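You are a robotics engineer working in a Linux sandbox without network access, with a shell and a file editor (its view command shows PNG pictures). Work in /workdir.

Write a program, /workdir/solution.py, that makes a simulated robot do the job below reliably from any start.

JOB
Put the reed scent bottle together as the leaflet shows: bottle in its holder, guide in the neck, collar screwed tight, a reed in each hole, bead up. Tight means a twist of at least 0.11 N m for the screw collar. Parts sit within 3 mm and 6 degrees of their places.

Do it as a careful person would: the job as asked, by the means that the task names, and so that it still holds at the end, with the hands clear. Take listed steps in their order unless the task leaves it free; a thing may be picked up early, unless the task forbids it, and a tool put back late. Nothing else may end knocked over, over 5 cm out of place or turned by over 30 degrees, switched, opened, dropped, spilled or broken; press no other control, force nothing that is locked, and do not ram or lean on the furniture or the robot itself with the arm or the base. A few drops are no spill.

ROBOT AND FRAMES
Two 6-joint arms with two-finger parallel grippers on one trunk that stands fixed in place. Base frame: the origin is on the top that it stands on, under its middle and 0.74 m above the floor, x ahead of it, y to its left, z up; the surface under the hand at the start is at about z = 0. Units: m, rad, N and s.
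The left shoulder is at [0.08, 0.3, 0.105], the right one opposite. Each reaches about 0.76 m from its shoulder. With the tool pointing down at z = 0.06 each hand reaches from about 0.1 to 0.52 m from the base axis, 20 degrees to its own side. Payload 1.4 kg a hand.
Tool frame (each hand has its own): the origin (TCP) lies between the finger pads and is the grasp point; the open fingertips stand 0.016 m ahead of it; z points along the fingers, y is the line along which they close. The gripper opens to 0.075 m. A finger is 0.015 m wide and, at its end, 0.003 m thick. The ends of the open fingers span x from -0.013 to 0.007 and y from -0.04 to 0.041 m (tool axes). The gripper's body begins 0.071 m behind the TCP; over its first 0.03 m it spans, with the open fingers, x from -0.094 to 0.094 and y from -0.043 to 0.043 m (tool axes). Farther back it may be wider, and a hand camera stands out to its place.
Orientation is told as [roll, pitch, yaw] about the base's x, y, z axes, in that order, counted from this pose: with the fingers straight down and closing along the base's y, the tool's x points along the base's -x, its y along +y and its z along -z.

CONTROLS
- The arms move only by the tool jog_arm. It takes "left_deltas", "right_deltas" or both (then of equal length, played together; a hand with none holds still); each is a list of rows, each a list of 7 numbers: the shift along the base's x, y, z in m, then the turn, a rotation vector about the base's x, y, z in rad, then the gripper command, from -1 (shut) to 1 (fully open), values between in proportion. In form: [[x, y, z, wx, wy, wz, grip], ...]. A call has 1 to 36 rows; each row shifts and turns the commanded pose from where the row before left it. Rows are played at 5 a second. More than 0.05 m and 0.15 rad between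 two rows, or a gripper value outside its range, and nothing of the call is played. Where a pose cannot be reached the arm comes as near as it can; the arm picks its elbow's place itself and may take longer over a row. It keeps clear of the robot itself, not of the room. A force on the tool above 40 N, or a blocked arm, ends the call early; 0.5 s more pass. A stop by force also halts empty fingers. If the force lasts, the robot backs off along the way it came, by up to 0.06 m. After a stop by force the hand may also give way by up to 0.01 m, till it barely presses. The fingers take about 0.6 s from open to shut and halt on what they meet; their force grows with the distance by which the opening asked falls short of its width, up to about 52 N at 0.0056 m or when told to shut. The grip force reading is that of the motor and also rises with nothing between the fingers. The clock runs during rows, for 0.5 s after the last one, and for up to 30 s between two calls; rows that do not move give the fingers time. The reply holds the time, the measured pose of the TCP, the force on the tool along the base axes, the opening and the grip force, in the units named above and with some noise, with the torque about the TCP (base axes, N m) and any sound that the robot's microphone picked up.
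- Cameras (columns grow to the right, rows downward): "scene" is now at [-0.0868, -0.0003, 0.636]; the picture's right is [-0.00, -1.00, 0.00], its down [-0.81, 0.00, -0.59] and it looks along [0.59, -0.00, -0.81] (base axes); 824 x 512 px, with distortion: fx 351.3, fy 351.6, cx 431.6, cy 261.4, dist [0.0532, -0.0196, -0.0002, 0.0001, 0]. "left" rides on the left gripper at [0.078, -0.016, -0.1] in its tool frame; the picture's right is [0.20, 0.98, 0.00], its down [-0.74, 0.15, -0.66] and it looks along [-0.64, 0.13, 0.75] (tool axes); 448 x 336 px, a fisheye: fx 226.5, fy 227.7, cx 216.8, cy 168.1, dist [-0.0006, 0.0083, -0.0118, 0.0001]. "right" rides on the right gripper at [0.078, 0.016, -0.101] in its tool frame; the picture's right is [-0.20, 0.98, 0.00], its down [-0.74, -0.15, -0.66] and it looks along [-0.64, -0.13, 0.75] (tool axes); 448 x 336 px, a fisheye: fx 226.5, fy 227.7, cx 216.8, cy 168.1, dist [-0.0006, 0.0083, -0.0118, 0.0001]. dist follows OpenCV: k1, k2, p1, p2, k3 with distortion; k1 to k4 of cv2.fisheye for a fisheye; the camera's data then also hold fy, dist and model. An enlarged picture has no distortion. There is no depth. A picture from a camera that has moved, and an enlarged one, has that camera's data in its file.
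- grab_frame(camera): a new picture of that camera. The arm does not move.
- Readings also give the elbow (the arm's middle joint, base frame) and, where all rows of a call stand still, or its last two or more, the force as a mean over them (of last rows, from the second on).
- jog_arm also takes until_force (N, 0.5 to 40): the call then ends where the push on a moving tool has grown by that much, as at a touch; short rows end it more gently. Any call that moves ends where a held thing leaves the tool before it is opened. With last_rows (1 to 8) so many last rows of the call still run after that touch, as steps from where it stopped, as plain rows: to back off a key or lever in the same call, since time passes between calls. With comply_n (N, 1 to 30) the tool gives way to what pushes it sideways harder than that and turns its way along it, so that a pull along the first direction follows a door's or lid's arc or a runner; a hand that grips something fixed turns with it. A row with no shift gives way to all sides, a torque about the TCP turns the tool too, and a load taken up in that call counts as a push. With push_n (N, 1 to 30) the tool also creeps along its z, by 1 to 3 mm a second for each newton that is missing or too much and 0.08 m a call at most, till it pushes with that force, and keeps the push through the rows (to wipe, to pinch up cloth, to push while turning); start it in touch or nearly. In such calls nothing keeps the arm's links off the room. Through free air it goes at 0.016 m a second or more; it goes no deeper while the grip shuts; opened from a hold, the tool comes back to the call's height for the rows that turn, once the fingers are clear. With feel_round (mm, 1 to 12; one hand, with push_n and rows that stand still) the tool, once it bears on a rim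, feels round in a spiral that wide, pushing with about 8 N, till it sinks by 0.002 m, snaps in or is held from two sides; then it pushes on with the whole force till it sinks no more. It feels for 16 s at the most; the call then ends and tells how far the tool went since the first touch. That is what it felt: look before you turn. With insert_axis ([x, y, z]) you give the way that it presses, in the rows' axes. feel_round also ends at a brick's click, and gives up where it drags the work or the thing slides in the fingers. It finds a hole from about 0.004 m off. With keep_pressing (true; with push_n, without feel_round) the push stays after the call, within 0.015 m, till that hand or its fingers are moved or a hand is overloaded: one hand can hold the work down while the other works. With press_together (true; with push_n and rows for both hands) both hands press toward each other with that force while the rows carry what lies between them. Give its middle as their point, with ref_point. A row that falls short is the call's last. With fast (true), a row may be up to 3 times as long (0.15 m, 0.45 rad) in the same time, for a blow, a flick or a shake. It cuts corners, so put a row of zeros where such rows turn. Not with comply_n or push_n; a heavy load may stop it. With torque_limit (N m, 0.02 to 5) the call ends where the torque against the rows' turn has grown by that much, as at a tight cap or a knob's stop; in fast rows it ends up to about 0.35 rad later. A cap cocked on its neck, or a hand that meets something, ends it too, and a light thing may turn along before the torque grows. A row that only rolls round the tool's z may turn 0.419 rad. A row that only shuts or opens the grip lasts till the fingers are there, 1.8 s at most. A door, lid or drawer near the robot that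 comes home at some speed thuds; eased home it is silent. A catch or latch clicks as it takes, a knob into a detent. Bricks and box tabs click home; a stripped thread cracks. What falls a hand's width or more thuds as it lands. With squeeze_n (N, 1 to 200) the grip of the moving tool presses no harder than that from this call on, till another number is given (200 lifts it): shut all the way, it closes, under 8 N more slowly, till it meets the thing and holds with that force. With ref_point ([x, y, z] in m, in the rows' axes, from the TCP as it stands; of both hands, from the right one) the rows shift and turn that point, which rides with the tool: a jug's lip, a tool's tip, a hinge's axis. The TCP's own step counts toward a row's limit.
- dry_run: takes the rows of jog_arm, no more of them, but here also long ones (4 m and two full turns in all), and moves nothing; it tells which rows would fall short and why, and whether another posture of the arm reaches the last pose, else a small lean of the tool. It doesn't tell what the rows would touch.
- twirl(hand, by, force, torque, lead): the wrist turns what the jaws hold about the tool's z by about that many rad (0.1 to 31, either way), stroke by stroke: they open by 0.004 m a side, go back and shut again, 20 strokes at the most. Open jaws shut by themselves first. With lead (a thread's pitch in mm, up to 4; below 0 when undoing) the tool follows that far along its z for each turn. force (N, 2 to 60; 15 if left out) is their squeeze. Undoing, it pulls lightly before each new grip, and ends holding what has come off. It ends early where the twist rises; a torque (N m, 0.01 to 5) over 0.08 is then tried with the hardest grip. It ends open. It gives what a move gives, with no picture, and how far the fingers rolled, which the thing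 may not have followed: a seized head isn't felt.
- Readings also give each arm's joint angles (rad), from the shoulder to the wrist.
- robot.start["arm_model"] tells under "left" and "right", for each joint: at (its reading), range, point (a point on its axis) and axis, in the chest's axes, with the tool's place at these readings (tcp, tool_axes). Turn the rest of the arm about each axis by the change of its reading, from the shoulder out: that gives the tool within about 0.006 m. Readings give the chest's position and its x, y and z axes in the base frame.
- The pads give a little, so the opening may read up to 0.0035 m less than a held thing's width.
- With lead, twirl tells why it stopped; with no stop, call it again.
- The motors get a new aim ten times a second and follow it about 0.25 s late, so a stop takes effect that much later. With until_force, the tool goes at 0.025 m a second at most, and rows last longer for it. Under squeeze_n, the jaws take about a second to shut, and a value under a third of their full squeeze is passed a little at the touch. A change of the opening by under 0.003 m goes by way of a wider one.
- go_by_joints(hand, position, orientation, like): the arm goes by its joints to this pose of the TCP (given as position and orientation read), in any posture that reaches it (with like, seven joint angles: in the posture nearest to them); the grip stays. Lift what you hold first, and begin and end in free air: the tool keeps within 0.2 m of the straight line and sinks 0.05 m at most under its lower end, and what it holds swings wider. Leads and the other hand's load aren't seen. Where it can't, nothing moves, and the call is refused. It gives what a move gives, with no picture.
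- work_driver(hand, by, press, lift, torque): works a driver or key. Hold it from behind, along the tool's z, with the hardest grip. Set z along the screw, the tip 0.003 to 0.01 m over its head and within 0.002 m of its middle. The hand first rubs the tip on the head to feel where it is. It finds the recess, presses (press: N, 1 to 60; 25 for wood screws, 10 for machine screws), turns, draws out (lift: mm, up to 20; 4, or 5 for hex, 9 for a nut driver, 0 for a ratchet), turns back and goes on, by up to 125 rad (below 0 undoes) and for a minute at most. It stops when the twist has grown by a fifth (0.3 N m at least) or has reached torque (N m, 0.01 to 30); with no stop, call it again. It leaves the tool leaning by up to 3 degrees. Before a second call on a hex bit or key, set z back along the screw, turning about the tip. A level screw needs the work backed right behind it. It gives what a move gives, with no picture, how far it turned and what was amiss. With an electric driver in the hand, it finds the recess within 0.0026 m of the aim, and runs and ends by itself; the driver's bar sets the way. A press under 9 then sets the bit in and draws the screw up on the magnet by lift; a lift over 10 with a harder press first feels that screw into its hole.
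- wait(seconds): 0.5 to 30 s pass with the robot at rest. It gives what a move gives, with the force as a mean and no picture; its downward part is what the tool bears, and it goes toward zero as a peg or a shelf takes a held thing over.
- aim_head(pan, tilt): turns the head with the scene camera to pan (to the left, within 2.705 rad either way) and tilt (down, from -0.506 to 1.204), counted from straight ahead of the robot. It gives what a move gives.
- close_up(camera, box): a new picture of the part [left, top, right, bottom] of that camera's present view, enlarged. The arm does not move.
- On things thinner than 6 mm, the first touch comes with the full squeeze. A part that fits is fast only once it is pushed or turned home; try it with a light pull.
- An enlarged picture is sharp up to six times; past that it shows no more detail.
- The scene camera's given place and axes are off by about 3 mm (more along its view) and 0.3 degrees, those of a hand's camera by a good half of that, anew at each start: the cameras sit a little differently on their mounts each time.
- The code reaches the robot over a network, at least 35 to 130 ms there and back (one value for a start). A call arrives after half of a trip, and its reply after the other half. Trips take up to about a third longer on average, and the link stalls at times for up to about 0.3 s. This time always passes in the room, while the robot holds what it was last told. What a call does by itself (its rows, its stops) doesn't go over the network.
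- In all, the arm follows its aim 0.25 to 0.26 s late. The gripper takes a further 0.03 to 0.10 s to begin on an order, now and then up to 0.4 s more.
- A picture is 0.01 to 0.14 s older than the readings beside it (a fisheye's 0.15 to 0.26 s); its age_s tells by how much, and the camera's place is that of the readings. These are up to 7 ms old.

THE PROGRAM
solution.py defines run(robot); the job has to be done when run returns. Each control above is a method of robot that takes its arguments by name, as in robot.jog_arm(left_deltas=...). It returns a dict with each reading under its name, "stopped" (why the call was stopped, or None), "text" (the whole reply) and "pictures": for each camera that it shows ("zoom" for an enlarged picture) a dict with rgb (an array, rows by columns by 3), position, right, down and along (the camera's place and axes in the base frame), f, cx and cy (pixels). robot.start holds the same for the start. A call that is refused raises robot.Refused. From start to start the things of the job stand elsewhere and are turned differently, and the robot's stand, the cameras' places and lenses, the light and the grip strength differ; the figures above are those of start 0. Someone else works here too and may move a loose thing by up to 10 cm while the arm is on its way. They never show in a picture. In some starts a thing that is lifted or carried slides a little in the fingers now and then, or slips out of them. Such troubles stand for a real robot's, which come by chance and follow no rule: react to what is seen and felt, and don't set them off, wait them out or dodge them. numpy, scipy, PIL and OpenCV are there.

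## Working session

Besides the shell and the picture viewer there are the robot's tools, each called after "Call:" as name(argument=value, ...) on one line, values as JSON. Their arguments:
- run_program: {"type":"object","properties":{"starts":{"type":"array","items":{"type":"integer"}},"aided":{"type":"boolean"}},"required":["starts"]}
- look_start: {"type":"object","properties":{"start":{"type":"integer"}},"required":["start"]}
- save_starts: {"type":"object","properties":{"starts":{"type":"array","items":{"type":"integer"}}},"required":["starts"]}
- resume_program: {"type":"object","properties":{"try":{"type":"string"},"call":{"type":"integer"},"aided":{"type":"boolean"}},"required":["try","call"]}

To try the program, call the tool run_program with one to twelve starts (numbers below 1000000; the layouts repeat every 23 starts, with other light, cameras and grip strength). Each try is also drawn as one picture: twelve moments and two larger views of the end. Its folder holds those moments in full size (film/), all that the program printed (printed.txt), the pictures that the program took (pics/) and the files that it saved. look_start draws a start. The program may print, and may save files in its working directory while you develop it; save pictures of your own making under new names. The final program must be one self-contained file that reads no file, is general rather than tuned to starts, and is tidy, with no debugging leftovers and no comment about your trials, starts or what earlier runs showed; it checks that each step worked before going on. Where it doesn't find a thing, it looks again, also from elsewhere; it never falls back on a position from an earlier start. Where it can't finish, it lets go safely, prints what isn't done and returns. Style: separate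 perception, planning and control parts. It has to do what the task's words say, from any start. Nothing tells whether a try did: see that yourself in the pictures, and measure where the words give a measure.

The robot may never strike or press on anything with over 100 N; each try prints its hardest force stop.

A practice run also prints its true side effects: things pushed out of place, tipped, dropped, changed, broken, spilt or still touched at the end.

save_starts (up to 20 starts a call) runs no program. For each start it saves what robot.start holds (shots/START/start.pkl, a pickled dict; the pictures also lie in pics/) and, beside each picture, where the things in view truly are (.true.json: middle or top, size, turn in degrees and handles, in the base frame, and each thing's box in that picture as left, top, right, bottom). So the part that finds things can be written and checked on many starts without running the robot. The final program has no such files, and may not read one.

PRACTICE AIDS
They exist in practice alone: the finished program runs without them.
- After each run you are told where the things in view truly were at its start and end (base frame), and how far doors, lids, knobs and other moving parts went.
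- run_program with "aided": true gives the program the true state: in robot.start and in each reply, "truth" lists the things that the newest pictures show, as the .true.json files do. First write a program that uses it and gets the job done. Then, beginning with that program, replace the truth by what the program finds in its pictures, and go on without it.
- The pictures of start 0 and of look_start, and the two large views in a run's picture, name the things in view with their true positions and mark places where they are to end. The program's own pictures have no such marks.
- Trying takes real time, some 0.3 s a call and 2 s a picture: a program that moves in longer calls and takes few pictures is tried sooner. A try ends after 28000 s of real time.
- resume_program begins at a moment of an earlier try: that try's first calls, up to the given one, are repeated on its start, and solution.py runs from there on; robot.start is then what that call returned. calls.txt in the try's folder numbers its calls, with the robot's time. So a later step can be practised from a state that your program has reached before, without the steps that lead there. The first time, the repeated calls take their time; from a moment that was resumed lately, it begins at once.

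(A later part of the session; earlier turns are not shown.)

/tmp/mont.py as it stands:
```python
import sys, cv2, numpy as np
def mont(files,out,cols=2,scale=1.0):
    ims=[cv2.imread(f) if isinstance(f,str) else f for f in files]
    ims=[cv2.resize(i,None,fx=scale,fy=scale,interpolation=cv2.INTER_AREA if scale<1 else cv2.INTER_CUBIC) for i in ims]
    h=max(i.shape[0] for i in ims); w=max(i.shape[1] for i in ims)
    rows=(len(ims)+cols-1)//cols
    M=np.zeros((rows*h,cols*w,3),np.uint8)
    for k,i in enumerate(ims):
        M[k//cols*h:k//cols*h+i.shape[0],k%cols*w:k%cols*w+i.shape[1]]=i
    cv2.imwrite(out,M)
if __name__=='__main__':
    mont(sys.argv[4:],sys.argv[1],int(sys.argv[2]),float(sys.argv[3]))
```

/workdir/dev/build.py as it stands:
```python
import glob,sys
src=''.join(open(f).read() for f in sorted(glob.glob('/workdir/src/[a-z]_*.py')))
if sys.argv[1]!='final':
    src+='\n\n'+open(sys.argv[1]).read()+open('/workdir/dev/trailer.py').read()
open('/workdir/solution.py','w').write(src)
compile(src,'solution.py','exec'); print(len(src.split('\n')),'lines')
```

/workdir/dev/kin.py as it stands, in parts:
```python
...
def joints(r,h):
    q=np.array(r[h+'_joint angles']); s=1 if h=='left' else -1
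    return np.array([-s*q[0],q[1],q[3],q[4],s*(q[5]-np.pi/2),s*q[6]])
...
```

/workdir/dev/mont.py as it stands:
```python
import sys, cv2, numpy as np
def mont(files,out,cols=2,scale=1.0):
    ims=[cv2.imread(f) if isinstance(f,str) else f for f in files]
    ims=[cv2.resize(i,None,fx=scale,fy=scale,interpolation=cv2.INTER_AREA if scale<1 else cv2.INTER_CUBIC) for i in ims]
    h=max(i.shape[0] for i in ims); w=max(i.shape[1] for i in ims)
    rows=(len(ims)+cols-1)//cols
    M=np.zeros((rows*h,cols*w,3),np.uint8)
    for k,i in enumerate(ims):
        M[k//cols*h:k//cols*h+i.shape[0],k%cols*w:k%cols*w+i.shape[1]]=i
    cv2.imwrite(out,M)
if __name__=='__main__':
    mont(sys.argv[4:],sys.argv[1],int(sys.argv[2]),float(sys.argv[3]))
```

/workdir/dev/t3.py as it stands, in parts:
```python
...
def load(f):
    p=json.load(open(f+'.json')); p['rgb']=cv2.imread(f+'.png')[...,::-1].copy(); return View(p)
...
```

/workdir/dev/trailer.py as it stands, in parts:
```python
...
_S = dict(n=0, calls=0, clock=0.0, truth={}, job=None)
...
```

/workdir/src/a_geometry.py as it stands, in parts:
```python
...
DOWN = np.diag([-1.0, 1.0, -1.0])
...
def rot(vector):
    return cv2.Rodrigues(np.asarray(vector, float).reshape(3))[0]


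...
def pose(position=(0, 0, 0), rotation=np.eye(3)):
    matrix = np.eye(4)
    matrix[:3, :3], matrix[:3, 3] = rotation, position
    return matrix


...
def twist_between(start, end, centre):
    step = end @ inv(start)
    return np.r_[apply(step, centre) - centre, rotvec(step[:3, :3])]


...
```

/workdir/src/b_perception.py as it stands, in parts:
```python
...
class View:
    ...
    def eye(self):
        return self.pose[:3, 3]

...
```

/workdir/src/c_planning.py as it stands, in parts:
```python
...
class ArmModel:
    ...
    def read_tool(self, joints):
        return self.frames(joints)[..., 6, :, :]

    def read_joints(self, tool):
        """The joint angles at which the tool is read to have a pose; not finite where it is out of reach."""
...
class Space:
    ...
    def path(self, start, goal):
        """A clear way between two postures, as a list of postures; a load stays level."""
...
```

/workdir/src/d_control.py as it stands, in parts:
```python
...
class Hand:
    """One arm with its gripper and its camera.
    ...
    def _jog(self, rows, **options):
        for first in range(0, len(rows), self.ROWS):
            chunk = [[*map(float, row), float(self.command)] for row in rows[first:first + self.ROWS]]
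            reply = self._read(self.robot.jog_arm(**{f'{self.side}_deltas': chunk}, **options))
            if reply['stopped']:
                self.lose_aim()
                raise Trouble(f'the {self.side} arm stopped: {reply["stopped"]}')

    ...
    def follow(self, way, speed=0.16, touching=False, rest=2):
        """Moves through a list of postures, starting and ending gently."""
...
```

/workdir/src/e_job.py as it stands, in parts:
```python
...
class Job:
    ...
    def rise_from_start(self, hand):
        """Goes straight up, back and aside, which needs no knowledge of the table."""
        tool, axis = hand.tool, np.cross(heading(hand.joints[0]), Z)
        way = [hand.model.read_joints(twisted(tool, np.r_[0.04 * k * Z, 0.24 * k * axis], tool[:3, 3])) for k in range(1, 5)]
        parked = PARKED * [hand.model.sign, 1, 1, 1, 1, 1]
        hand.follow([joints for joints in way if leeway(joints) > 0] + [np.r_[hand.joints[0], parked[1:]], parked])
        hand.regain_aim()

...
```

```bash
cd /workdir; cut -c1-190 runs/008_start0/printed.txt | head -62; ls runs/008_start0/dbg/*.jpg | wc -l; cd runs/008_start0/dbg; python3 /workdir/dev/mont.py /workdir/pics/t.png 4 0.75 01[1-9]*.jpg 02[0-2]*.jpg
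```

```text
[4 15s] first_survey
[7 16s]   fit 001_holder_fit_any_yaw q 0.65 n 73 [ -1.6   1.3   0.1   0.1  -1.3 130.2] sd [0.2 0.1 0.3 1.9 1.7 2.5]
[7 16s]   fit 002_holder_fit_any_yaw q 0.65 n 74 [-1.4  1.1  0.1 -0.  -0.9  7.9] sd [0.2 0.1 0.3 1.9 1.7 2.6]
[8 16s]   fit 003_holder_level_head q 0.86 n 97 [-2.1 -0.2  3.  -0.4  1.7 -6.6] sd [0.4 0.1 0.6 2.5 1.8 1.8]
[10 16s]   fit 004_rack_fit_any_yaw q 0.93 n 89 [   0.8    0.    -0.     0.1   -1.2 -129.8] sd [0.2 0.1 0.3 1.6 1.7 1.7]
[10 16s]   fit 005_rack_fit_any_yaw q 0.93 n 89 [ 0.8  0.  -0.   0.  -1.1  1. ] sd [0.2 0.1 0.3 1.6 1.7 1.6]
[11 16s]   fit 006_bottle_fit_any_yaw q 0.66 n 75 [-1.7 -1.8 -0.1 -0.  -0.5 61.9] sd [0.2 0.1 0.3 1.6 1.7 6.4]
[11 16s]   fit 007_bottle_fit_any_yaw q 0.67 n 76 [ -1.7  -1.8  -0.1   0.   -0.5 -67.9] sd [0.2 0.1 0.3 1.6 1.7 6.4]
[12 16s]   fit 008_guide_fit_any_yaw q 0.97 n 202 [-0.6 -0.1 -0.1 -0.6  0.3 73.1] sd [0.2 0.2 0.3 1.9 1.9 5.6]
[12 16s]   fit 009_guide_fit_any_yaw q 0.98 n 208 [ -0.6  -0.1  -0.1  -0.7   0.3 -65.9] sd [0.2 0.2 0.3 1.8 1.9 5.4]
[13 16s]   fit 010_collar_fit_any_yaw q 0.95 n 170 [-0.8 -0.4  0.1 -0.1 -0.1  4. ] sd [ 0.2  0.1  0.3  1.8  1.8 99.4]
[13 16s] leaflet [502. 138.   0.] 11.5
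[13 16s] holder [352.1  16.3   0. ] 89.9
[13 16s] rack [ 334.1 -232.5    0.1] 99.5
[13 16s] bottle [231.9 174.5  -0. ] 65.9
[13 16s] guide [341.5 383.1  -0.1] -5.0
[13 16s] collar [294.7 266.9   0.1] 0.2
[13 16s] head [ 0.   0.  -3.1]
bottle left 0.15 5.862893068694062 6.2821883082172665
[13 16s] calibrate left
[15 32s]   fit 011_holder_register q 0.93 n 106 [-3.6  1.8  1.5  0.9  8.8 -6.5] sd [0.1 0.1 0.3 4.4 5.2 1.7]
[17 36s]   fit 012_holder_register q 0.76 n 84 [-1.3  1.1  0.9 -9.9  2.9  2. ] sd [0.2 0.1 0.2 6.7 3.3 2.8]
[17 36s] pick left bottle  
[20 40s]   fit 013_bottle_register q 0.75 n 86 [ 1.1  0.6 -1.4 -0.  15.8 16. ] sd [0.2 0.1 0.4 3.  4.  6.6]
[24 46s]   settle 3 calls [ 1.4  0.8  1.8 -5.3 -5.  -0.7] -> [ 0.3 -0.3  0.3  0.3 -4.2 -1.9]
[25 46s]   fit 014_bottle_register q 0.79 n 93 [-1.1  0.5  0.1 -2.4  3.  -6. ] sd [0.2 0.1 0.2 2.8 4.  6.3]
[29 52s]   settle 3 calls [ 2.4 -0.3  0.5 -1.6 -4.7 -1.1] -> [-0.5 -0.1  0.   1.5  2.6  0.9]
[30 54s]   grip width 49.8 force 23.9
[31 54s]   fit 015_bottle_measure_load q 0.92 n 76 [  0.2   0.5   0.8  -2.9   2.4 -16.3] sd [0.2 0.1 0.2 3.1 5.7 8.8]
[33 57s]   fit 016_bottle_measure_load q 0.92 n 76 [-0.1 -0.  -0.   0.6  5.8  4.2] sd [0.2 0.1 0.2 3.4 5.6 8.7]
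[33 57s] put left bottle  
[35 62s]   fit 017_holder_register q 0.85 n 68 [  0.3   0.4   0.8   1.9 -11.2  -2.5] sd [0.1 0.1 0.2 6.4 3.  1.9]
[36 62s]   fit 018_bottle_measure_load q 0.65 n 54 [  0.4   0.2  -0.6   6.4 -21.6 -31. ] sd [ 0.2  0.2  0.3  3.   7.1 10.5]
[43 71s]   settle 6 calls [-0.9  1.5 -1.9  3.4  9.4 -2.8] -> [-0.1 -0.4  0.  -2.3  2.1  0.4]
[44 71s]   fit 019_holder_register q 0.88 n 67 [ 0.3 -0.2  0.7 -0.8 -5.6  0.7] sd [0.1 0.1 0.2 6.1 2.8 1.9]
[45 71s]   fit 020_bottle_measure_load q 0.68 n 58 [-0.2 -0.1  0.1 -0.1  1.1 -3.6] sd [0.2 0.2 0.2 2.8 6.8 9.2]
[53 81s]   settle 7 calls [ 0.3 -0.4  0.4 -3.8 -0.2  4.3] -> [ 0.4 -1.7  1.5 -3.6 -4.1 -0.7]
sunk to [ 1.6 -0.2 15.7]
[55 84s]   fit 021_holder_register q 0.82 n 64 [-0.7 -0.7 -1.2  0.4 -1.2 -1.4] sd [0.1 0.1 0.2 5.7 2.6 1.9]
[56 84s]   fit 022_bottle_measure_load q 0.60 n 51 [-0.4  0.1 -0.6  6.3 81.1 -3.5] sd [ 0.2  0.2  1.   4.1  9.2 14.5]
seen at [-1.8  0.7 15.9]
[59 91s] park left
[61 97s]   fit 023_bottle_fit_any_yaw q 0.53 n 69 [  0.3  -0.9   3.6  11.8  24.7 -63.1] sd [0.8 0.1 1.  1.9 8.9 4.6]
[61 97s]   fit 024_bottle_fit_any_yaw q 0.69 n 85 [ 0.1 -1.6  3.4 18.3 43.7 29.6] sd [0.7 0.1 0.9 3.1 6.8 5.8]
[61 97s] left [ 5.4 -0.5 -0.5 -4.2  7.9 -3.5 14.1 -1.2 -0.1  0.6  0.1 -0.2  1.7 -2.4 -0.3  0.7 -4.6 -0.2  1.  -0.3  0.2 -3.4 -0.2 -0.2 -1.   0.2  0.4] friction [ 3.5 17.  16.5 17.9 13.8  9. 
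[61 97s] right [ 0.   0.   0.   0.   0.   0.   0.   0.   0.   0.   0.   0.   0.   0.   0.   0.   0.   0.   0.   0.   0.   3.1 -0.2 -1.   0.   0.   0. ] friction [ 7. 17. 19. 22. 21. 13.]
[61 97s] CHECKPOINT bottle
guide left 0.3 0.436795181955576 5.496790144819817
[61 97s] pick left guide  
[64 103s]   fit 025_guide_register q 0.00 n 0 [-0. -0. -0. -0.  0.  0.] sd [ 6.7  5.5  2.7 11.  12.5 80.6]
Traceback (most recent call last):
  File "solution.py", line 1446, in run
    try: MAIN(robot)
         ~~~~^^^^^^^
  File "solution.py", line 1368, in MAIN
    job.fit_part(part)
    ~~~~~~~~~~~~^^^^^^
  File "solution.py", line 1343, in fit_part
    self.pick(hand, part, tilt, take_yaw)
    ~~~~~~~~~^^^^^^^^^^^^^^^^^^^^^^^^^^^^
  File "solution.py", line 1419, in g
    _log(name, *[getattr(getattr(x, 'shape', None), 'name', getattr(x, 'side', '')) for x in a]); return f(self, *a, **k)
25
```

View /workdir/pics/t.png

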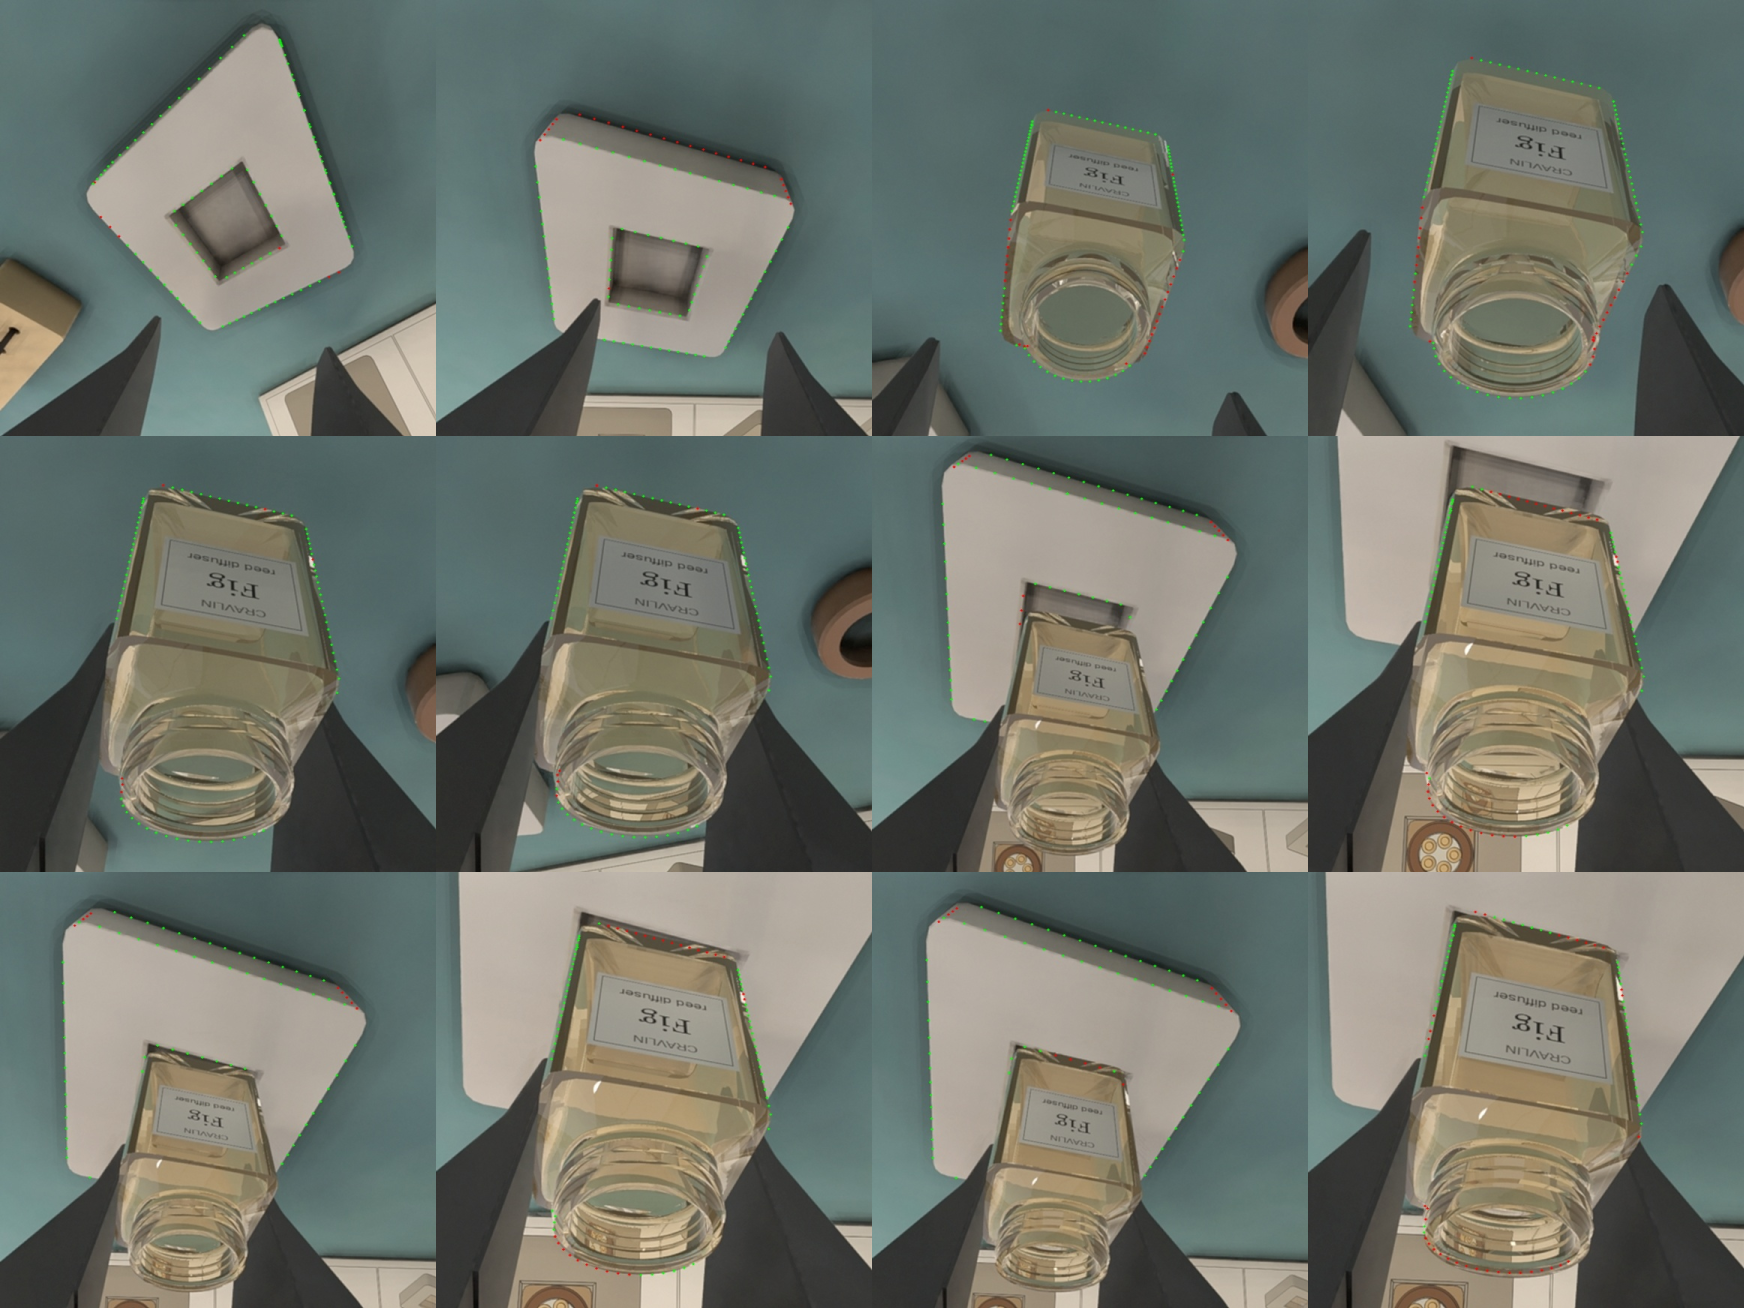

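```bash
cd /workdir; cat > dev/m2.py <<'EOF'
TRACED=[]
def MAIN(robot):
    job=Job(robot); log=[]
    for hand in job.hands: job.rise_from_start(hand)
    hand=job.hands[0]
    b=hand.model.read_joints(pose([.30,.1,.2],rot(-.3*Z)@rot(-.5*Y)@DOWN))
    hand.follow([b])
    def step(d,rest=2):
        T=hand.model.read_tool(np.array([hand.aim,hand.aim+d])); hand.aim=hand.aim+d
        hand._jog([twist_between(T[0],T[1],T[0,:3,3])]+[np.zeros(6)]*rest); log.append((hand.aim-b,hand.joints-b,_S['clock']))
    base=hand.aim.copy()
    step(b+1.6*Hand.FRICTION-hand.aim)
    for k in range(10): step(np.full(6,.0015))
    robot.wait(seconds=3); step(np.zeros(6))
    step(-1.2*Hand.FRICTION)
    for k in range(16): step(-.1*Hand.FRICTION)
    for k in range(6): step(np.full(6,-.004))
    for k in range(3):
        step(2*Hand.FRICTION+.02); step(-2*Hand.FRICTION-.02)
    for k in range(3):
        step(2*Hand.FRICTION+.004); step(-2*Hand.FRICTION-.004)
    pickle.dump(log,open('log.pkl','wb'))
EOF
python3 dev/build.py dev/m2.py
```

```text
1460 lines
```

Call:
run_program(starts=[0,5])

```text
start 0: the program ran to its end; ended at 65 s after 42 calls; force stops 0; side effects: none; picture: runs/009_start0/film.png
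truly, at the start (base frame, m): diffuser bottle middle [0.229, 0.178, 0.044], turned -113.0 degrees; reed guide middle [0.339, 0.388, 0.011], turned 103.0 degrees; diffuser reed middle [0.319, -0.163, 0.089], turned -80.0 degrees; diffuser reed middle [0.325, -0.196, 0.089], turned -80.0 degrees; diffuser reed middle [0.334, -0.228, 0.089], turned -65.0 degrees; diffuser reed middle [0.336, -0.263, 0.089], turned -80.0 degrees; diffuser reed middle [0.342, -0.297, 0.089], turned -80.0 degrees; screw collar middle [0.292, 0.271, 0.01], turned 110.0 degrees; reed rack middle [0.332, -0.229, 0.022], turned -80.0 degrees; leaflet middle [0.591, 0.157, 0.133], turned -77.0 degrees; bottle holder middle [0.35, 0.02, 0.016], turned -90.0 degrees
truly, at the end (base frame, m): diffuser bottle middle [0.229, 0.178, 0.044], turned -113.0 degrees; reed guide middle [0.339, 0.388, 0.011], turned 103.0 degrees; diffuser reed middle [0.319, -0.163, 0.089], turned -80.0 degrees; diffuser reed middle [0.325, -0.196, 0.089], turned -80.0 degrees; diffuser reed middle [0.334, -0.228, 0.089], turned -65.0 degrees; diffuser reed middle [0.336, -0.263, 0.089], turned -80.0 degrees; diffuser reed middle [0.342, -0.297, 0.089], turned -80.0 degrees; screw collar middle [0.292, 0.271, 0.01], turned 110.0 degrees; bottle holder middle [0.35, 0.02, 0.016], turned -90.0 degrees; leaflet middle [0.591, 0.157, 0.133], turned -77.0 degrees; reed rack middle [0.332, -0.229, 0.022], turned -80.0 degrees
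Traceback (most recent call last):
  File "solution.py", line 1457, in run
    try: MAIN(robot)
         ~~~~^^^^^^^
  File "solution.py", line 1378, in MAIN
    step(2*Hand.FRICTION+.02); step(-2*Hand.FRICTION-.02)
    ~~~~^^^^^^^^^^^^^^^^^^^^^
  File "solution.py", line 1369, in step
    hand._jog([twist_between(T[0],T[1],T[0,:3,3])]+[np.zeros(6)]*rest); log.append((hand.aim-b,hand.joints-b,_S['clock']))
    ~~~~~~~~~^^^^^^^^^^^^^^^^^^^^^^^^^^^^^^^^^^^^^^^^^^^^^^^^^^^^^^^^^
  File "solution.py", line 1000, in _jog
    reply = self._read(self.robot.jog_arm(**{f'{self.side}_deltas': chunk}, **options))
                       ~~~~~~~~~~~~~~~~~~^^^^^^^^^^^^^^^^^^^^^^^^^^^^^^^^^^^^^^^^^^^^^
  File "solution.py", line 1394, in g
    t = time.time(); r = f(**k); _S['wall'] = _S.get('wall', 0) + time.time() - t
                         ~^^^^^
Refused: row 1 steps farther than a row can; nothing moved
[42 65s] end; wall 56 s, of it in calls 56 s

start 5: the program ran to its end; ended at 64 s after 42 calls; force stops 0; side effects: none; picture: runs/009_start5/film.png
truly, at the start (base frame, m): diffuser bottle middle [0.263, 0.083, 0.044], turned -85.0 degrees; reed guide middle [0.359, -0.024, 0.011], turned 50.0 degrees; diffuser reed middle [0.341, -0.311, 0.089], turned -97.0 degrees; diffuser reed middle [0.336, -0.345, 0.089], turned -97.0 degrees; diffuser reed middle [0.332, -0.378, 0.089], turned -97.0 degrees; diffuser reed middle [0.328, -0.412, 0.089], turned -97.0 degrees; diffuser reed middle [0.324, -0.446, 0.089], turned -97.0 degrees; screw collar middle [0.035, -0.134, 0.01], turned -171.0 degrees; reed rack middle [0.334, -0.378, 0.022], turned -97.0 degrees
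truly, at the end (base frame, m): diffuser bottle middle [0.263, 0.083, 0.044], turned -85.0 degrees; reed guide middle [0.359, -0.024, 0.011], turned 50.0 degrees; diffuser reed middle [0.341, -0.311, 0.089], turned -97.0 degrees; diffuser reed middle [0.336, -0.345, 0.089], turned -97.0 degrees; diffuser reed middle [0.332, -0.378, 0.089], turned -97.0 degrees; diffuser reed middle [0.328, -0.412, 0.089], turned -97.0 degrees; diffuser reed middle [0.324, -0.446, 0.089], turned -97.0 degrees; screw collar middle [0.035, -0.134, 0.01], turned -171.0 degrees; bottle holder middle [0.3, -0.18, 0.016], turned -90.0 degrees; reed rack middle [0.334, -0.378, 0.022], turned -97.0 degrees; leaflet middle [0.518, -0.246, 0.133], turned -88.0 degrees
Traceback (most recent call last):
  File "solution.py", line 1457, in run
    try: MAIN(robot)
         ~~~~^^^^^^^
  File "solution.py", line 1378, in MAIN
    step(2*Hand.FRICTION+.02); step(-2*Hand.FRICTION-.02)
    ~~~~^^^^^^^^^^^^^^^^^^^^^
  File "solution.py", line 1369, in step
    hand._jog([twist_between(T[0],T[1],T[0,:3,3])]+[np.zeros(6)]*rest); log.append((hand.aim-b,hand.joints-b,_S['clock']))
    ~~~~~~~~~^^^^^^^^^^^^^^^^^^^^^^^^^^^^^^^^^^^^^^^^^^^^^^^^^^^^^^^^^
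  File "solution.py", line 1000, in _jog
    reply = self._read(self.robot.jog_arm(**{f'{self.side}_deltas': chunk}, **options))
                       ~~~~~~~~~~~~~~~~~~^^^^^^^^^^^^^^^^^^^^^^^^^^^^^^^^^^^^^^^^^^^^^
  File "solution.py", line 1394, in g
    t = time.time(); r = f(**k); _S['wall'] = _S.get('wall', 0) + time.time() - t
                         ~^^^^^
Refused: row 1 steps farther than a row can; nothing moved
[42 64s] end; wall 56 s, of it in calls 55 s
```

```bash
cd /workdir; python3 - <<'EOF'
import pickle,glob,numpy as np
np.set_printoptions(precision=1,suppress=True,linewidth=200,formatter={'float':lambda x:'%5.1f'%x})
for f in sorted(glob.glob('runs/009_start*/log.pkl'))[:1]:
    L=pickle.load(open(f,'rb')); p=L[0][1]
    for aim,a,t in L: print('lag',(aim-a)*1000,'moved',(a-p)*1000); p=a
EOF
```

```text
(no output)
```

```bash
cd /workdir; sed -i 's/hand._jog(\[twist_between(T\[0\],T\[1\],T\[0,:3,3\])\]+/hand._jog([twist_between(T[0],T[1],T[0,:3,3])\/(1+(abs(d).max()>.03))]*(1+(abs(d).max()>.03))+/' dev/m2.py; python3 dev/build.py dev/m2.py
```

```text
1460 lines
```

Call:
run_program(starts=[0], aided=true)

```text
start 0: the program ran to its end; ended at 81 s after 53 calls; force stops 0; side effects: none; picture: runs/010_start0/film.png
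truly, at the start (base frame, m): diffuser bottle middle [0.229, 0.178, 0.044], turned -113.0 degrees; reed guide middle [0.339, 0.388, 0.011], turned 103.0 degrees; diffuser reed middle [0.319, -0.163, 0.089], turned -80.0 degrees; diffuser reed middle [0.325, -0.196, 0.089], turned -80.0 degrees; diffuser reed middle [0.334, -0.228, 0.089], turned -65.0 degrees; diffuser reed middle [0.336, -0.263, 0.089], turned -80.0 degrees; diffuser reed middle [0.342, -0.297, 0.089], turned -80.0 degrees; screw collar middle [0.292, 0.271, 0.01], turned 110.0 degrees; reed rack middle [0.332, -0.229, 0.022], turned -80.0 degrees; leaflet middle [0.591, 0.157, 0.133], turned -77.0 degrees; bottle holder middle [0.35, 0.02, 0.016], turned -90.0 degrees
truly, at the end (base frame, m): diffuser bottle middle [0.229, 0.178, 0.044], turned -113.0 degrees; reed guide middle [0.339, 0.388, 0.011], turned 103.0 degrees; diffuser reed middle [0.319, -0.163, 0.089], turned -80.0 degrees; diffuser reed middle [0.325, -0.196, 0.089], turned -80.0 degrees; diffuser reed middle [0.334, -0.228, 0.089], turned -65.0 degrees; diffuser reed middle [0.336, -0.263, 0.089], turned -80.0 degrees; diffuser reed middle [0.342, -0.297, 0.089], turned -80.0 degrees; screw collar middle [0.292, 0.271, 0.01], turned 110.0 degrees; bottle holder middle [0.35, 0.02, 0.016], turned -90.0 degrees; leaflet middle [0.591, 0.157, 0.133], turned -77.0 degrees; reed rack middle [0.332, -0.229, 0.022], turned -80.0 degrees
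[53 81s] end; wall 63 s, of it in calls 63 s
```

```bash
cd /workdir; python3 - <<'EOF'
import pickle,glob,numpy as np
np.set_printoptions(precision=1,suppress=True,linewidth=200,formatter={'float':lambda x:'%5.1f'%x})
for f in sorted(glob.glob('runs/010_start*/log.pkl'))[:1]:
    L=pickle.load(open(f,'rb')); p=L[0][1]
    for aim,a,t in L: print('lag',(aim-a)*1000,'moved',(a-p)*1000); p=a
EOF
```

```text
lag [  4.8  19.8   8.9  27.7  26.7  14.6] moved [  0.0   0.0   0.0   0.0   0.0   0.0]
lag [  7.6  20.4   9.3  29.9  20.5  14.7] moved [ -1.2   0.8   1.1  -0.7   7.7   1.4]
lag [  8.0  11.2  11.9  21.5  21.3   9.7] moved [  1.0  10.8  -1.2   9.9   0.8   6.5]
lag [  9.9  13.6   7.7  24.0  21.5  11.0] moved [ -0.3  -1.0   5.8  -0.9   1.3   0.2]
lag [  9.3  15.0   4.2  24.9  20.4  12.3] moved [  2.0   0.1   4.9   0.6   2.6   0.2]
lag [ 10.0  15.7   5.5  20.5  21.4  14.1] moved [  0.8   0.8   0.2   5.9   0.6  -0.3]
lag [ 11.2  16.5   7.2  20.7  22.3   8.4] moved [  0.4   0.7  -0.2   1.3   0.6   7.2]
lag [  9.9  14.7  11.0  17.9  19.5   8.6] moved [  2.8   3.3  -2.2   4.4   4.3   1.3]
lag [ 10.4  14.4   8.8  19.6  21.4  11.8] moved [  1.0   1.8   3.7  -0.2  -0.4  -1.8]
lag [ 11.5  13.7  12.4  18.0  21.3  11.2] moved [  0.4   2.2  -2.2   3.1   1.6   2.1]
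lag [ 10.7  11.5  15.1  15.6  21.4   7.2] moved [  2.3   3.8  -1.1   3.9   1.4   5.5]
lag [  8.7  10.9  14.4  14.9  22.2   6.9] moved [  2.0   0.6   0.6   0.7  -0.8   0.4]
lag [  2.5  -5.9 -10.7  -8.8   0.5  -6.2] moved [ -2.2  -3.7   2.4  -2.7  -3.4  -2.5]
lag [  2.9  -7.8 -11.2 -12.0  -1.3  -6.7] moved [ -1.1   0.2  -1.4   1.0  -0.3  -0.8]
lag [  3.0  -8.2 -14.4 -12.5  -4.5  -8.4] moved [ -0.8  -1.3   1.3  -1.6   1.1   0.4]
lag [  4.1 -10.9 -14.0 -16.3  -7.3 -11.5] moved [ -1.8   1.1  -2.3   1.6   0.6   1.7]
lag [  1.3 -12.5 -14.8 -18.8  -7.5 -12.4] moved [  2.1  -0.1  -1.1   0.3  -1.9  -0.3]
lag [  3.1 -13.6 -16.9 -20.0 -11.0 -14.9] moved [ -2.5  -0.6   0.1  -1.1   1.4   1.1]
lag [  2.2 -15.8 -14.6 -22.4 -13.0 -14.4] moved [  0.2   0.4  -4.2   0.2  -0.1  -1.7]
lag [  0.3 -17.2 -16.0 -24.5 -13.2 -15.3] moved [  1.2  -0.3  -0.5  -0.1  -1.9  -0.4]
lag [ -1.4 -18.3 -17.1 -26.0 -13.5 -15.3] moved [  1.0  -0.6  -0.8  -0.6  -1.8  -1.3]
lag [ -0.4 -20.7 -17.2 -27.3 -16.7 -12.4] moved [ -1.7   0.8  -1.8  -0.9   1.1  -4.3]
lag [ -0.0 -20.5 -19.9 -24.1 -18.8 -15.2] moved [ -1.1  -2.0   0.8  -5.4  -0.0   1.6]
lag [ -1.3 -22.4 -20.7 -25.0 -19.2 -11.0] moved [  0.6   0.3  -1.1  -1.3  -1.7  -5.5]
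lag [ -1.9 -23.6 -16.8 -27.1 -21.8 -13.0] moved [ -0.1  -0.5  -5.8  -0.1   0.5   0.7]
lag [ -3.3 -18.2 -17.5 -24.3 -19.5 -11.0] moved [  0.7  -7.1  -1.2  -5.0  -4.4  -3.3]
lag [ -3.5 -19.0 -20.0 -25.1 -22.6 -12.5] moved [ -0.6  -1.0   0.6  -1.4   1.0   0.2]
lag [ -3.1 -21.9 -18.7 -28.6 -23.3 -14.6] moved [ -1.0   1.2  -3.1   1.3  -1.4   0.8]
lag [ -5.4 -18.0 -19.7 -23.6 -20.0 -12.6] moved [  1.6  -5.5  -0.9  -7.2  -5.3  -3.3]
lag [ -6.9 -21.1 -19.4 -26.6 -20.1 -13.1] moved [ -2.6  -0.9  -4.3  -1.0  -4.0  -3.5]
lag [ -4.8 -17.5 -23.7 -26.7 -21.7 -15.8] moved [ -6.0  -7.6   0.3  -3.8  -2.4  -1.4]
lag [ -6.2 -20.7 -24.5 -27.4 -21.6 -17.0] moved [ -2.6  -0.8  -3.3  -3.3  -4.1  -2.7]
lag [ -4.5 -18.4 -23.0 -25.4 -23.2 -10.1] moved [ -5.8  -6.2  -5.5  -6.0  -2.3 -10.9]
lag [ -3.2 -20.9 -21.8 -28.9 -25.9 -14.5] moved [ -5.2  -1.5  -5.2  -0.5  -1.3   0.4]
lag [ -6.2 -23.3 -18.0 -28.7 -18.7 -16.5] moved [ -1.0  -1.7  -7.8  -4.2 -11.2  -2.0]
lag [ 10.5  16.4  11.6  25.8  20.3  10.8] moved [ 17.2  14.3  28.4   9.5  23.0  18.6]
lag [ -6.2 -22.0 -14.1 -30.1 -25.1 -11.3] moved [-17.2 -15.7 -32.3  -8.1 -16.5 -23.8]
lag [  5.5  19.6  16.6  20.0  20.8  14.0] moved [ 22.2  12.4  27.3  13.9  16.1  20.7]
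lag [  0.3 -15.1 -20.7 -29.5 -25.8 -15.1] moved [-28.8 -19.3 -20.8 -14.4 -15.4 -16.9]
lag [ 14.2  20.7   9.2  23.9  20.6   7.6] moved [ 20.1  18.2  28.1  10.6  15.5  23.3]
lag [ -1.3 -20.1 -11.8 -33.8 -24.2 -18.1] moved [-18.5 -13.2 -36.9  -6.4 -17.1 -20.3]
lag [ 12.7  15.7  18.0  12.6  12.7   5.8] moved [  4.0   2.2  12.2   1.7   9.1   6.1]
lag [ -0.5 -20.4 -20.0 -29.9 -24.9 -19.8] moved [ -4.8  -1.9  -4.0  -5.5  -8.4  -4.4]
lag [  4.3  16.5  13.0  18.2  16.0  10.8] moved [ 13.1   1.2   9.0  -0.2   5.1  -0.6]
lag [ -4.6 -20.1 -25.7 -24.7 -24.9 -14.5] moved [ -9.1  -1.5  -3.4  -5.0  -5.1  -4.6]
lag [ 10.0  17.3  13.6  21.5  13.8   6.1] moved [  3.4   0.7   2.8   1.8   7.3   9.4]
lag [ -2.6 -12.1 -26.4 -22.8 -21.5 -13.4] moved [ -5.4  -8.7  -2.0  -3.7 -10.7 -10.5]
```

```bash
cd /workdir; cat > dev/m2.py <<'EOF'
TRACED=[]
def MAIN(robot):
    job=Job(robot); log=[]; rng=np.random.default_rng(1)
    for hand in job.hands: job.rise_from_start(hand)
    hand=job.hands[0]; m=hand.model
    b=m.read_joints(pose([.30,.1,.2],rot(-.3*Z)@rot(-.5*Y)@DOWN))
    hand.follow([b]); bias=np.array([3,-2,-3,-3,-1,-1])*1e-3; F=np.array([6,17,16,23,21,12])*1e-3
    def play(aims,kind,d):
        a0=hand.joints; T=m.read_tool(np.array([hand.aim]+aims)); hand.aim=aims[-1]
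        hand._jog([twist_between(A,B,A[:3,3]) for A,B in zip(T,T[1:])]); log.append((kind,d,a0,hand.joints,m.read_tool(a0),m.read_tool(hand.joints),hand._slopes if 0 else None))
        pickle.dump(log,open('log.pkl','wb'))
    c=hand.joints+bias; play([(c+hand.aim)/2,c,c],'centre',np.zeros(6))
    for pair in ((0,2),(4,3)):
        sel=np.zeros(6); sel[list(pair)]=1
        for kind in 'ABC':
            for k in range(14):
                s=np.sign(b-hand.joints+rng.normal(size=6)*.01)*sel; c=np.where(sel>0,hand.joints+bias,hand.aim)
                if kind=='A':
                    d=s*rng.uniform(.001,.011,6); e=c+s*F+d; play([c+s*F*.7,e,e,e,c+d],kind,d)
                if kind=='B':
                    d=s*rng.uniform(.003,.025,6); play([c+s*F+d,c,c],kind,d)
                if kind=='C':
                    d=s*rng.uniform(0,.005,6); e=c+s*F+d; play([c-s*(F+.012),c-s*(F+.012),e-s*.012,e-s*.006,e-s*.002,e,e,c+d],kind,d)
    for k in range(8):
        s=(-1)**k*np.eye(6)[1]; c=hand.aim.copy(); c[1]=hand.joints[1]+bias[1]; d=s*.025
        play([c+s*F+d*t for t in (0,.2,.5,.8,1,1)]+[c+d],'shoulder',d)
EOF
python3 dev/build.py dev/m2.py
```

```text
1464 lines
```

Call:
run_program(starts=[0], aided=true)

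```text
start 0: the program ran to its end; ended at 174 s after 98 calls; force stops 0; side effects: none; picture: runs/011_start0/film.png
truly, at the start (base frame, m): diffuser bottle middle [0.229, 0.178, 0.044], turned -113.0 degrees; reed guide middle [0.339, 0.388, 0.011], turned 103.0 degrees; diffuser reed middle [0.319, -0.163, 0.089], turned -80.0 degrees; diffuser reed middle [0.325, -0.196, 0.089], turned -80.0 degrees; diffuser reed middle [0.334, -0.228, 0.089], turned -65.0 degrees; diffuser reed middle [0.336, -0.263, 0.089], turned -80.0 degrees; diffuser reed middle [0.342, -0.297, 0.089], turned -80.0 degrees; screw collar middle [0.292, 0.271, 0.01], turned 110.0 degrees; reed rack middle [0.332, -0.229, 0.022], turned -80.0 degrees; leaflet middle [0.591, 0.157, 0.133], turned -77.0 degrees; bottle holder middle [0.35, 0.02, 0.016], turned -90.0 degrees
truly, at the end (base frame, m): diffuser bottle middle [0.229, 0.178, 0.044], turned -113.0 degrees; reed guide middle [0.339, 0.388, 0.011], turned 103.0 degrees; diffuser reed middle [0.319, -0.163, 0.089], turned -80.0 degrees; diffuser reed middle [0.325, -0.196, 0.089], turned -80.0 degrees; diffuser reed middle [0.334, -0.228, 0.089], turned -65.0 degrees; diffuser reed middle [0.336, -0.263, 0.089], turned -80.0 degrees; diffuser reed middle [0.342, -0.297, 0.089], turned -80.0 degrees; screw collar middle [0.292, 0.271, 0.01], turned 110.0 degrees; bottle holder middle [0.35, 0.02, 0.016], turned -90.0 degrees; leaflet middle [0.591, 0.157, 0.133], turned -77.0 degrees; reed rack middle [0.332, -0.229, 0.022], turned -80.0 degrees
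[98 174s] end; wall 145 s, of it in calls 144 s
```

```bash
cd /workdir; cat > dev/t14.py <<'EOF'
import pickle,glob,numpy as np,sys
sys.path.insert(0,'dev'); import kin
np.set_printoptions(precision=1,suppress=True,linewidth=220,formatter={'float':lambda x:'%5.1f'%x})
L=pickle.load(open(sys.argv[1],'rb')); R={}
for kind,d,a0,a1,T0,T1,_ in L[1:]:
    J=kin.jac(a0,'left'); sel=np.nonzero(d)[0]; dp=T1[:3,3]-T0[:3,3]
    x=np.linalg.lstsq(J[:3,sel],dp,rcond=None)[0]; res=dp-J[:3,sel]@x
    if kind=='shoulder': print('shoulder',x*1000,'residual mm',res*1000,(a1-a0)*1000); continue
    for j,v in zip(sel,x): R.setdefault((j,kind),[]).append((abs(d[j])*1000,v*np.sign(d[j])*1000,np.linalg.norm(res)*1000))
for k in sorted(R):
    r=np.array(sorted(R[k])); print(k,'asked',r[:,0]); print('                     got',r[:,1],'res %.2f'%r[:,2].mean())
EOF
python3 dev/t14.py runs/011_start0/log.pkl
```

```text
shoulder [ 22.2] residual mm [  0.2   0.5  -0.1] [  0.7  21.3   1.1  -0.8   1.1  -1.0]
shoulder [-22.2] residual mm [  0.4   0.5   0.0] [  3.2 -21.5  -0.9   0.5  -2.0  -0.8]
shoulder [ 18.5] residual mm [ -0.6  -0.7  -0.0] [ -3.3  18.1   0.4  -0.3   1.2   2.0]
shoulder [-30.5] residual mm [ -0.2   0.2  -0.1] [  0.2 -29.4  -1.3   1.9   0.3   0.5]
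shoulder [ 17.8] residual mm [  0.0   0.1  -0.0] [ -0.5  15.3   3.1  -3.2   1.6  -0.1]
shoulder [-25.7] residual mm [ -0.4  -0.1  -0.1] [  0.4 -26.3   0.6  -0.2  -3.5  -2.0]
shoulder [ 22.2] residual mm [  0.1   0.1   0.0] [ -0.2  24.3  -2.5   2.3   2.0   1.5]
shoulder [-20.2] residual mm [ -0.0  -0.1   0.0] [ -0.5 -21.5   1.6  -2.1   0.7   1.4]
(np.int64(0), 'A') asked [  1.8   2.2   2.3   2.8   3.0   3.0   3.6   5.0   6.0   7.3   7.4   7.9   9.3   9.9]
                     got [  1.5   0.1   1.1   3.6   3.0   2.3   0.2   4.4   3.0   4.4   2.9   5.6   5.8   5.2] res 0.10
(np.int64(0), 'B') asked [  3.7   4.2   6.0   6.2   8.9  10.5  10.7  13.2  14.1  14.9  15.4  17.8  19.3  21.7]
                     got [  4.4   0.3   1.6   1.4  -0.9  -1.0   3.4  -0.0   0.7   4.4  -0.0  -0.7  -0.3   4.0] res 0.09
(np.int64(0), 'C') asked [  0.1   0.5   0.8   1.1   2.6   2.7   2.8   3.1   3.2   3.6   3.6   3.8   4.7   4.9]
                     got [ -7.1  -6.3  -6.2  -4.2  -1.7  -6.1  -7.0  -1.0  -2.6  -4.6  -3.7   0.9  -5.2  -2.3] res 0.18
(np.int64(2), 'A') asked [  1.1   3.5   4.1   4.1   4.4   5.2   5.9   6.1   6.5   8.5   8.8   9.5   9.6  10.6]
                     got [  0.5   0.2  10.6   1.0   5.0   2.5   8.0   0.6   8.6   1.3   8.7   9.4   7.0   7.5] res 0.10
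(np.int64(2), 'B') asked [  3.1   4.4   9.1  10.0  12.2  13.9  14.6  15.3  16.3  20.3  20.4  20.7  21.1  23.7]
                     got [  0.3  -0.0   0.0   1.6   5.0   0.6   1.7   0.2   7.3   0.4   0.0   8.3   0.2  12.8] res 0.09
(np.int64(2), 'C') asked [  0.2   0.2   0.7   1.5   1.8   2.1   2.3   2.7   2.7   3.4   3.7   3.8   4.4   4.9]
                     got [  2.9   1.4  -2.1   2.8  -5.9   2.4  -2.9  -1.6  -2.8  -2.0  -3.8   8.1   5.9   7.1] res 0.18
(np.int64(3), 'A') asked [  1.4   2.6   2.8   3.7   5.1   5.8   5.8   6.0   6.2   9.2   9.9   9.9  10.2  10.4]
                     got [  0.1   3.8   2.4  -1.2   0.4   3.8   1.6  -0.9   2.8   3.6   5.9   2.3  10.0   9.6] res 0.14
(np.int64(3), 'B') asked [  3.9   7.3   8.6   9.0   9.1  10.0  10.3  17.1  17.8  18.1  19.7  22.6  23.9  24.1]
                     got [ -0.0  -0.1   0.2  -0.1   0.2   0.0   0.2   1.3   3.7  -0.1   0.2   1.3   5.5  -0.2] res 0.09
(np.int64(3), 'C') asked [  0.3   1.2   1.8   2.3   2.4   2.7   2.7   2.8   2.9   3.1   3.9   4.3   4.9   5.0]
                     got [ -0.9  -6.5   1.3   3.2  -7.9   1.3  -1.0  -2.2  -3.4  -2.3  -0.1   5.6  -1.4   0.5] res 0.11
(np.int64(4), 'A') asked [  2.0   2.3   3.0   4.6   7.9   8.3   8.7   8.9   9.2  10.0  10.3  10.4  10.8  10.9]
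                     got [  9.7   2.2   4.4   1.8  -2.0   3.9   0.1   1.9   0.3   8.4   8.7   3.8   3.2   4.8] res 0.14
(np.int64(4), 'B') asked [  4.4   5.9   9.3  10.5  10.6  13.7  17.3  18.5  20.5  20.6  20.7  22.0  22.9  23.1]
                     got [  0.3  -1.6  -2.1   1.3  -2.5   7.4   1.7   2.1  -1.6   4.5   2.5  -0.8   8.3   3.0] res 0.09
(np.int64(4), 'C') asked [  0.1   0.3   1.5   1.8   2.2   2.3   2.6   3.0   3.1   3.2   3.3   3.4   4.4   4.6]
                     got [  0.7   1.7  -3.1  -5.5  -7.3   1.9  -5.3  -5.9  -7.1  -4.5  -2.3  -5.3  -3.4  -0.6] res 0.11
```

```bash
cd /workdir; python3 - <<'EOF'
s=open('dev/m2.py').read()
a=s.index("    for pair in")
s=s[:a]+'''    for pair in ((0,2),(4,3)):
        sel=np.zeros(6); sel[list(pair)]=1; c=hand.aim.copy(); last=0
        for u in (.3,.6,.3,0,-.3,-.6,-.3,0,.6,-.6,.8,.8,-.8,-.8,0):
            play([c+u*sel*F]*2,'E',(u-last+1e-6)*sel*F); last=u
    for k in range(8):
        s=(-1)**k*np.eye(6)[1]; c=hand.aim.copy(); c[1]=hand.joints[1]+bias[1]; d=s*.025
        play([c+s*F+d*t for t in (0,.2,.5,.8,1,1)]+[c+d],'shoulder',d)
'''
open('dev/m2.py','w').write(s)
s=open('dev/t14.py').read()
s=s.replace("(abs(d[j])*1000,v*np.sign(d[j])*1000,","(d[j]*1000,v*1000,").replace("np.array(sorted(R[k]))","np.array(R[k])")
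open('dev/t14.py','w').write(s)
EOF
python3 dev/build.py dev/m2.py
```

```text
1457 lines
```

Call:
run_program(starts=[0,7], aided=true)

```text
start 0: the program ran to its end; ended at 66 s after 44 calls; force stops 0; side effects: none; picture: runs/012_start0/film.png
truly, at the start (base frame, m): diffuser bottle middle [0.229, 0.178, 0.044], turned -113.0 degrees; reed guide middle [0.339, 0.388, 0.011], turned 103.0 degrees; diffuser reed middle [0.319, -0.163, 0.089], turned -80.0 degrees; diffuser reed middle [0.325, -0.196, 0.089], turned -80.0 degrees; diffuser reed middle [0.334, -0.228, 0.089], turned -65.0 degrees; diffuser reed middle [0.336, -0.263, 0.089], turned -80.0 degrees; diffuser reed middle [0.342, -0.297, 0.089], turned -80.0 degrees; screw collar middle [0.292, 0.271, 0.01], turned 110.0 degrees; reed rack middle [0.332, -0.229, 0.022], turned -80.0 degrees; leaflet middle [0.591, 0.157, 0.133], turned -77.0 degrees; bottle holder middle [0.35, 0.02, 0.016], turned -90.0 degrees
truly, at the end (base frame, m): diffuser bottle middle [0.229, 0.178, 0.044], turned -113.0 degrees; reed guide middle [0.339, 0.388, 0.011], turned 103.0 degrees; diffuser reed middle [0.319, -0.163, 0.089], turned -80.0 degrees; diffuser reed middle [0.325, -0.196, 0.089], turned -80.0 degrees; diffuser reed middle [0.334, -0.228, 0.089], turned -65.0 degrees; diffuser reed middle [0.336, -0.263, 0.089], turned -80.0 degrees; diffuser reed middle [0.342, -0.297, 0.089], turned -80.0 degrees; screw collar middle [0.292, 0.271, 0.01], turned 110.0 degrees; bottle holder middle [0.35, 0.02, 0.016], turned -90.0 degrees; leaflet middle [0.591, 0.157, 0.133], turned -77.0 degrees; reed rack middle [0.332, -0.229, 0.022], turned -80.0 degrees
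[44 66s] end; wall 58 s, of it in calls 57 s

start 7: the program ran to its end; ended at 66 s after 44 calls; force stops 0; side effects: none; picture: runs/012_start7/film.png
truly, at the start (base frame, m): diffuser bottle middle [0.161, -0.237, 0.044], turned 109.0 degrees; reed guide middle [0.249, -0.048, 0.011], turned 60.0 degrees; diffuser reed middle [0.357, -0.336, 0.089], turned -55.0 degrees; diffuser reed middle [0.377, -0.364, 0.089], turned -55.0 degrees; diffuser reed middle [0.398, -0.388, 0.089], turned -49.0 degrees; diffuser reed middle [0.416, -0.42, 0.089], turned -55.0 degrees; diffuser reed middle [0.435, -0.448, 0.089], turned -55.0 degrees; screw collar middle [0.289, 0.138, 0.01], turned -20.0 degrees; reed rack middle [0.397, -0.391, 0.022], turned -55.0 degrees; bottle holder middle [0.35, -0.18, 0.016], turned -90.0 degrees
truly, at the end (base frame, m): diffuser bottle middle [0.161, -0.237, 0.044], turned 109.0 degrees; reed guide middle [0.249, -0.048, 0.011], turned 60.0 degrees; diffuser reed middle [0.357, -0.336, 0.089], turned -55.0 degrees; diffuser reed middle [0.377, -0.364, 0.089], turned -55.0 degrees; diffuser reed middle [0.398, -0.388, 0.089], turned -49.0 degrees; diffuser reed middle [0.416, -0.42, 0.089], turned -55.0 degrees; diffuser reed middle [0.435, -0.448, 0.089], turned -55.0 degrees; screw collar middle [0.289, 0.138, 0.01], turned -20.0 degrees; bottle holder middle [0.35, -0.18, 0.016], turned -90.0 degrees; reed rack middle [0.397, -0.391, 0.022], turned -55.0 degrees; leaflet middle [0.611, -0.181, 0.133], turned -84.0 degrees
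[44 66s] end; wall 59 s, of it in calls 58 s
```

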